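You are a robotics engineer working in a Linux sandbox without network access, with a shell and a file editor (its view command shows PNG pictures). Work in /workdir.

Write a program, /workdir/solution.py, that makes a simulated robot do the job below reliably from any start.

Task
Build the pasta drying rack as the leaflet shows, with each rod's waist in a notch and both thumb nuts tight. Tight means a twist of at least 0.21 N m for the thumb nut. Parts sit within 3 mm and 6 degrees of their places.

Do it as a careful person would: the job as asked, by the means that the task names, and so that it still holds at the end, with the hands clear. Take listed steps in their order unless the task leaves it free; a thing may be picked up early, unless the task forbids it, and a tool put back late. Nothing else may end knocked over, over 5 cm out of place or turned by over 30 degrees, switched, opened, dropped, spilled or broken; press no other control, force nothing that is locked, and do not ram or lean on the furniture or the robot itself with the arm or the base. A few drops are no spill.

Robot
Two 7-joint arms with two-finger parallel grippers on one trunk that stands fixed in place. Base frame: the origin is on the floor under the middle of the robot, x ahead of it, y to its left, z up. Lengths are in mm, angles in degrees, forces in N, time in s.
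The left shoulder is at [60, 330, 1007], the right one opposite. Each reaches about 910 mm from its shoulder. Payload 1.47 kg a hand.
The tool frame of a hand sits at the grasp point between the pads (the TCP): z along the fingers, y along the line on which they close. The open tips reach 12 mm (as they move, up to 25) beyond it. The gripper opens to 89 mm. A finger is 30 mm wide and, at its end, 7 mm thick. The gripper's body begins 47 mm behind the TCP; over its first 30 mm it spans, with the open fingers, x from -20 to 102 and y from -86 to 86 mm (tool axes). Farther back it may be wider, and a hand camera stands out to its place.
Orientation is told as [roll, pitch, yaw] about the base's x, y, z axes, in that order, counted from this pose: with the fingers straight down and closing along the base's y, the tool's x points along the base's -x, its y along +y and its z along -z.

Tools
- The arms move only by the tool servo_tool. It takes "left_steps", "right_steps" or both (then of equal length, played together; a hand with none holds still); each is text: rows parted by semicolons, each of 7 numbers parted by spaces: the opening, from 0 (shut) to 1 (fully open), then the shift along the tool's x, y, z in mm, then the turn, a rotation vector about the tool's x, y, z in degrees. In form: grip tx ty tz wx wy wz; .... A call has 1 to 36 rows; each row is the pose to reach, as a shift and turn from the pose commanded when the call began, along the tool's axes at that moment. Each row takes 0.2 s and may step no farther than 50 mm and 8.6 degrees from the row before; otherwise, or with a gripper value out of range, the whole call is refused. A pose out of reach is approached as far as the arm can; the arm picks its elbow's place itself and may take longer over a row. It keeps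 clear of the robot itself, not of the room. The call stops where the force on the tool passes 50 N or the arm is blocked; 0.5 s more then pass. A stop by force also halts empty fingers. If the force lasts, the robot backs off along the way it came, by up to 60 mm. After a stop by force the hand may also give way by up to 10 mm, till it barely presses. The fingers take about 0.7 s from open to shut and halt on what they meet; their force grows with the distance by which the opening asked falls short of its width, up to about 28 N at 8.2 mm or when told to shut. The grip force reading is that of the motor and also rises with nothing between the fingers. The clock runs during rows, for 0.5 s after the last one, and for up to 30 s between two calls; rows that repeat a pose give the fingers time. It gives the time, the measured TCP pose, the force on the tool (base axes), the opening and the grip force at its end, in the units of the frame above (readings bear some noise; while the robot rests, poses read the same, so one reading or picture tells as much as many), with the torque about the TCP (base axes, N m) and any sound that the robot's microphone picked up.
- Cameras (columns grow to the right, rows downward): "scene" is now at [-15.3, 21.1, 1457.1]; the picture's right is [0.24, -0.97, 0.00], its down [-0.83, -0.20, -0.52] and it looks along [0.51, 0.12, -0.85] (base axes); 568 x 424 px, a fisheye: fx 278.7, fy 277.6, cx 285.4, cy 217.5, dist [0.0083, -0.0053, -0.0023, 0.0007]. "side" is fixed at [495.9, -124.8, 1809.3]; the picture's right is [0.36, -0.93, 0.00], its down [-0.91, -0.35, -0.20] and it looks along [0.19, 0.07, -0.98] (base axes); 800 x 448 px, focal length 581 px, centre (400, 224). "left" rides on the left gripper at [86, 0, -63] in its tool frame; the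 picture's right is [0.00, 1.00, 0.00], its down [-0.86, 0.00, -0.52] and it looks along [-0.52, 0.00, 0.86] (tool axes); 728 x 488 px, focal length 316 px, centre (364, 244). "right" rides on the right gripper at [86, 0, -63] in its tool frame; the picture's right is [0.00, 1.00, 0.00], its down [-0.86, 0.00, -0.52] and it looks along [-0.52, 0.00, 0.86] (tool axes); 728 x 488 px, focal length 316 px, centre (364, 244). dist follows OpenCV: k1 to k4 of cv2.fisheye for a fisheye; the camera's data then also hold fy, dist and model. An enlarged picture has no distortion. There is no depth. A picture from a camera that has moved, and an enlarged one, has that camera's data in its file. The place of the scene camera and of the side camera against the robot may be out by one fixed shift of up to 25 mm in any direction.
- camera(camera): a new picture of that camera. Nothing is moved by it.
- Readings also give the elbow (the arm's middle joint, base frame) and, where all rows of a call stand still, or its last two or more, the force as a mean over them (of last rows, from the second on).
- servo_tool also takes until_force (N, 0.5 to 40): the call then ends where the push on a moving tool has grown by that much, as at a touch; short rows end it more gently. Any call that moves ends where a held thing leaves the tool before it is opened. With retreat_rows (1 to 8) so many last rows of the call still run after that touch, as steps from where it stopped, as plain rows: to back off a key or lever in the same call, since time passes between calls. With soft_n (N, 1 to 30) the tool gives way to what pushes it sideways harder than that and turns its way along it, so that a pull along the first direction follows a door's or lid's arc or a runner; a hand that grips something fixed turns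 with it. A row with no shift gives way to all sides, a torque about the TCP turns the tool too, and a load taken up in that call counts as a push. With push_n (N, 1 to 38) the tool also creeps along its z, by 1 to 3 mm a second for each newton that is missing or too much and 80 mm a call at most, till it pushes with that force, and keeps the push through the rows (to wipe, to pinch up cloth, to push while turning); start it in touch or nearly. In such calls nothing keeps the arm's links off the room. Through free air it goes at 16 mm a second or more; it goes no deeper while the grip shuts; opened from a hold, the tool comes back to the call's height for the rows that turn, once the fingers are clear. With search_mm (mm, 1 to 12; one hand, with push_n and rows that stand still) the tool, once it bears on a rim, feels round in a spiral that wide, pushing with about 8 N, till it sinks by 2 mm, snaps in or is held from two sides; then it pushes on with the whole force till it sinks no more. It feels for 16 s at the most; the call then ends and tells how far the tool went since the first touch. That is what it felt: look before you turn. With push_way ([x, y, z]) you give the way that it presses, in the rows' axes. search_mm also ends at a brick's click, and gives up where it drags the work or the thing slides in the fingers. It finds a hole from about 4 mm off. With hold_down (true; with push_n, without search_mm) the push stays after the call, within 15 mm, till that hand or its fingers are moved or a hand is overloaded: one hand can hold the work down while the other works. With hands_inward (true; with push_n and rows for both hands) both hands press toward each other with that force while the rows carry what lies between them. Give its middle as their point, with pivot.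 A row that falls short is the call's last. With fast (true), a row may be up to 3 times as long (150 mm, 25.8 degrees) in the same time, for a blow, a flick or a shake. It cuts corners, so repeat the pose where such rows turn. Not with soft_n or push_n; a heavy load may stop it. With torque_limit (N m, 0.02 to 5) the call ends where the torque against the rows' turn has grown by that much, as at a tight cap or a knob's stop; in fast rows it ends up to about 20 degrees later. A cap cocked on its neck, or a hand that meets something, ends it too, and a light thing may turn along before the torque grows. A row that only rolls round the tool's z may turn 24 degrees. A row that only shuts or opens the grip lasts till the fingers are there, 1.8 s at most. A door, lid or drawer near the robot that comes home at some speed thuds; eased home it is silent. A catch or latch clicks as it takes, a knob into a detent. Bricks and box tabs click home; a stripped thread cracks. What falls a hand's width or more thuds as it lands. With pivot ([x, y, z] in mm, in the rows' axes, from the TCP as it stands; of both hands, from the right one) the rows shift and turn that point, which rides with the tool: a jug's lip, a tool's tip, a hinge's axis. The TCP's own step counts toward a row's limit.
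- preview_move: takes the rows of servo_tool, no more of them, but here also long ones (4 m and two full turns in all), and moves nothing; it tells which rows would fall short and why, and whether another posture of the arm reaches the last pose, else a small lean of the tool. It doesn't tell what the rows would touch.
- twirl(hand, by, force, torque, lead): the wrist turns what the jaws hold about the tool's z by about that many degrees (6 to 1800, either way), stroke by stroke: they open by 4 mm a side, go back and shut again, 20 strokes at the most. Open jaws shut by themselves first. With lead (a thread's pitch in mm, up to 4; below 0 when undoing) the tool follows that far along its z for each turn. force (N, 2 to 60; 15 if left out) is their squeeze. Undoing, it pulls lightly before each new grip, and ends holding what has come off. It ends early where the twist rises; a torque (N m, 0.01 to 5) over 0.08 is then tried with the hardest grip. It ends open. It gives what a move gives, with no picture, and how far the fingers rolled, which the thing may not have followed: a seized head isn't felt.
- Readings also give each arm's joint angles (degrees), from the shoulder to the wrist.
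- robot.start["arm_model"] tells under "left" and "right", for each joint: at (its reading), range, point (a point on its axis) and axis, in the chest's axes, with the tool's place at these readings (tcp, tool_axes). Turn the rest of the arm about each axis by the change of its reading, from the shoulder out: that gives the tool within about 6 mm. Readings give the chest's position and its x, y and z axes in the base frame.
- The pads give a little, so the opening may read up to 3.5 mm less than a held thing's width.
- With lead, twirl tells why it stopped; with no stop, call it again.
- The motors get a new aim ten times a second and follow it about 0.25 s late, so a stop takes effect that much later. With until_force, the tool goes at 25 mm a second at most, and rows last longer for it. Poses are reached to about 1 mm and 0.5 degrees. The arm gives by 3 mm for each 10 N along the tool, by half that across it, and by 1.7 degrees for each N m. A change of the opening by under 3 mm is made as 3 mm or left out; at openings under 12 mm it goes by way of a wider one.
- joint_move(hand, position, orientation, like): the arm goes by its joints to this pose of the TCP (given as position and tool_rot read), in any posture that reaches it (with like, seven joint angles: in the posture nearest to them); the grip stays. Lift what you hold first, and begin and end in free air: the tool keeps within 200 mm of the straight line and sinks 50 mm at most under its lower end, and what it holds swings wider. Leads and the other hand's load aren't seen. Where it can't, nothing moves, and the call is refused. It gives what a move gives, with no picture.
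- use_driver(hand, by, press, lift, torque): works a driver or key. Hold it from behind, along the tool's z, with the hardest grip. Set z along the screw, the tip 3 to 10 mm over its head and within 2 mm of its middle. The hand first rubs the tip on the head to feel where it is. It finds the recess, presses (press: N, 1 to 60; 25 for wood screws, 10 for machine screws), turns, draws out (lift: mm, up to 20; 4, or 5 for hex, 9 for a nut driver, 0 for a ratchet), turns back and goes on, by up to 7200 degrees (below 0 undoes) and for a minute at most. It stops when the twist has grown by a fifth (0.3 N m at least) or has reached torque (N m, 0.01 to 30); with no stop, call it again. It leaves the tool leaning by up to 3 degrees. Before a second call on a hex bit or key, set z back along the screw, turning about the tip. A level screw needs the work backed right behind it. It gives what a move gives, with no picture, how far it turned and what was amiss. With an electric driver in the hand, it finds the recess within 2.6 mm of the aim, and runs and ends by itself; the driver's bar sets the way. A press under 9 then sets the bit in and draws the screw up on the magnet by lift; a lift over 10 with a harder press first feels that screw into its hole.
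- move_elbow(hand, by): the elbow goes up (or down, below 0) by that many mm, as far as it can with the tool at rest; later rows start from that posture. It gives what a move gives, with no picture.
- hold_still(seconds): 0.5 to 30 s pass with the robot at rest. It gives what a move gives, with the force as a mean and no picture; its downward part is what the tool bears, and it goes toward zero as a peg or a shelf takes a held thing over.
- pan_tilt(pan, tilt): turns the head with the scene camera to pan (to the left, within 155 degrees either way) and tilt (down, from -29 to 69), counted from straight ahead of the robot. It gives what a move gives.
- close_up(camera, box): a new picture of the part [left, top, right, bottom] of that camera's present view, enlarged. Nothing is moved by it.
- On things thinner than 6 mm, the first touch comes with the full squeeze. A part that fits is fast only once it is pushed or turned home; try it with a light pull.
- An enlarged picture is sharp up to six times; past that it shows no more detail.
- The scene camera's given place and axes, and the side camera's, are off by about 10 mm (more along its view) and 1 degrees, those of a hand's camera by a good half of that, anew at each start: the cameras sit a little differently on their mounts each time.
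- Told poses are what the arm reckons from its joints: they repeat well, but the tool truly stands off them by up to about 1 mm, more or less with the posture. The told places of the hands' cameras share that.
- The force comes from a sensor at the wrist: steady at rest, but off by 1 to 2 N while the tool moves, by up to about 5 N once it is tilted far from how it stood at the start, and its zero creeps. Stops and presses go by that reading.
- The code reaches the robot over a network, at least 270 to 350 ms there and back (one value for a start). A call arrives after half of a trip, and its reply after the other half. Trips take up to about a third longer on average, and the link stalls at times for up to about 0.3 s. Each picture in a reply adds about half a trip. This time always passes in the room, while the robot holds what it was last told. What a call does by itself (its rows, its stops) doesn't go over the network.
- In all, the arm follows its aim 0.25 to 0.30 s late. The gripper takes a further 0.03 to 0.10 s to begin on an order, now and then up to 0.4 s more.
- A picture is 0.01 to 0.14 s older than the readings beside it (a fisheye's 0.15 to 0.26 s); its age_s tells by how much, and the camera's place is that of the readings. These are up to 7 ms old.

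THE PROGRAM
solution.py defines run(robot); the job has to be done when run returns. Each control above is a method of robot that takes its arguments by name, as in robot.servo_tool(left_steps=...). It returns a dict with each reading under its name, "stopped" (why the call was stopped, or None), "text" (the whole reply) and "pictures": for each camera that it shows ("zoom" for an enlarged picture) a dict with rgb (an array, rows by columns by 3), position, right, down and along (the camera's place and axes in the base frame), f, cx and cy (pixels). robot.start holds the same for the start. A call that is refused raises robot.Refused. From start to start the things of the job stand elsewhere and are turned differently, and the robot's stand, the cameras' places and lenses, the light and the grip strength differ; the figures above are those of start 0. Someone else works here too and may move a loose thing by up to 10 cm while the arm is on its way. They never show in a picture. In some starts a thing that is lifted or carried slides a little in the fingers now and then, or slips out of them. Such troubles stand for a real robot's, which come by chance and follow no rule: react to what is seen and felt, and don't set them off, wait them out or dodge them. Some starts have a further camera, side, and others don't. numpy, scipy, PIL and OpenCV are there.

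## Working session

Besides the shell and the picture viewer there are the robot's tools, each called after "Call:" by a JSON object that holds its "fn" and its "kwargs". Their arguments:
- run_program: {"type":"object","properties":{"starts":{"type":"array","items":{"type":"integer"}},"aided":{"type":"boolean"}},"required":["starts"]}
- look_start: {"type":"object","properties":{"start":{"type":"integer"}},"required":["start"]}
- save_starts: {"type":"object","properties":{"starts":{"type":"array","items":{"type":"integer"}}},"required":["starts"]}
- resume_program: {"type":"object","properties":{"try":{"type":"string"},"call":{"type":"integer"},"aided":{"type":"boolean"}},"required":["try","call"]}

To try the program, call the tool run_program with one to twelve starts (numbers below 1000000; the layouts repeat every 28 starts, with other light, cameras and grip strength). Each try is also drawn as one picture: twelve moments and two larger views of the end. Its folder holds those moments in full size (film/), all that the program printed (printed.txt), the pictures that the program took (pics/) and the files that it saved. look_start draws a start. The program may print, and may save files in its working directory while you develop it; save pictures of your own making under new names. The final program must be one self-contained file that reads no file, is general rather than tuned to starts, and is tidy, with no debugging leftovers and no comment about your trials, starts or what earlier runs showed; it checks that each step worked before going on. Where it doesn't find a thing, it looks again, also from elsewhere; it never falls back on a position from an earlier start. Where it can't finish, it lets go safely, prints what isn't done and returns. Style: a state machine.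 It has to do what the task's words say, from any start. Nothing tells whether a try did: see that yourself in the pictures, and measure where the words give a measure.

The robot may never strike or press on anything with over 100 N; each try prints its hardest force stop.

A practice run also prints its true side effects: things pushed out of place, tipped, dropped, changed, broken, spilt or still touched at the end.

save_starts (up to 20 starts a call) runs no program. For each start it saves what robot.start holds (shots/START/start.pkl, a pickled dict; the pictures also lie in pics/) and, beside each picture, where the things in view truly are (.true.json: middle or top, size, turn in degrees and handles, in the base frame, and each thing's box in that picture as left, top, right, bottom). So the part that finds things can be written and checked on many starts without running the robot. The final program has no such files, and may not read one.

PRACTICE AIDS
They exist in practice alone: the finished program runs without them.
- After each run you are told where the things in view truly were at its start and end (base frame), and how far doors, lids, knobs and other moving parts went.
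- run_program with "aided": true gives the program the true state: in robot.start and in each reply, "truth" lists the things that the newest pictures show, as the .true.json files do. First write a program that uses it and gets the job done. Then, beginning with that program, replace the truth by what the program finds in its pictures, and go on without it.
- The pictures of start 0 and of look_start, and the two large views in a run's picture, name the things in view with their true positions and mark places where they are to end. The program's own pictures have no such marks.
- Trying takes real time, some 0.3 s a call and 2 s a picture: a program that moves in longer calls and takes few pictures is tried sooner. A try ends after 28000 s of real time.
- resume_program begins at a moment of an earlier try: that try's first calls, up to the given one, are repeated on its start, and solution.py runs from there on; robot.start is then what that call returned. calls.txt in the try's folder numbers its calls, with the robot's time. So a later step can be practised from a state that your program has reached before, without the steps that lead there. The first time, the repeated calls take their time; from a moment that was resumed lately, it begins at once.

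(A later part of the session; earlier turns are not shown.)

View /workdir/v/o.png

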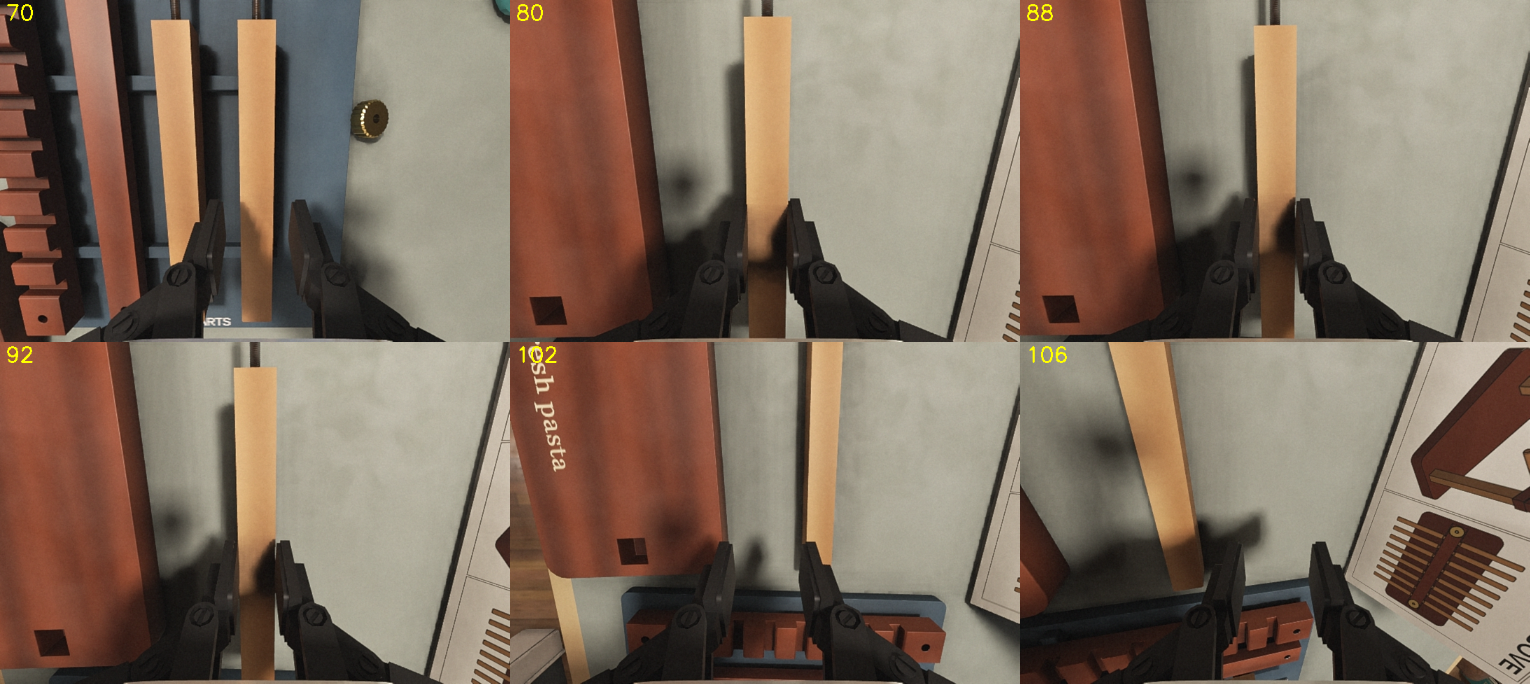

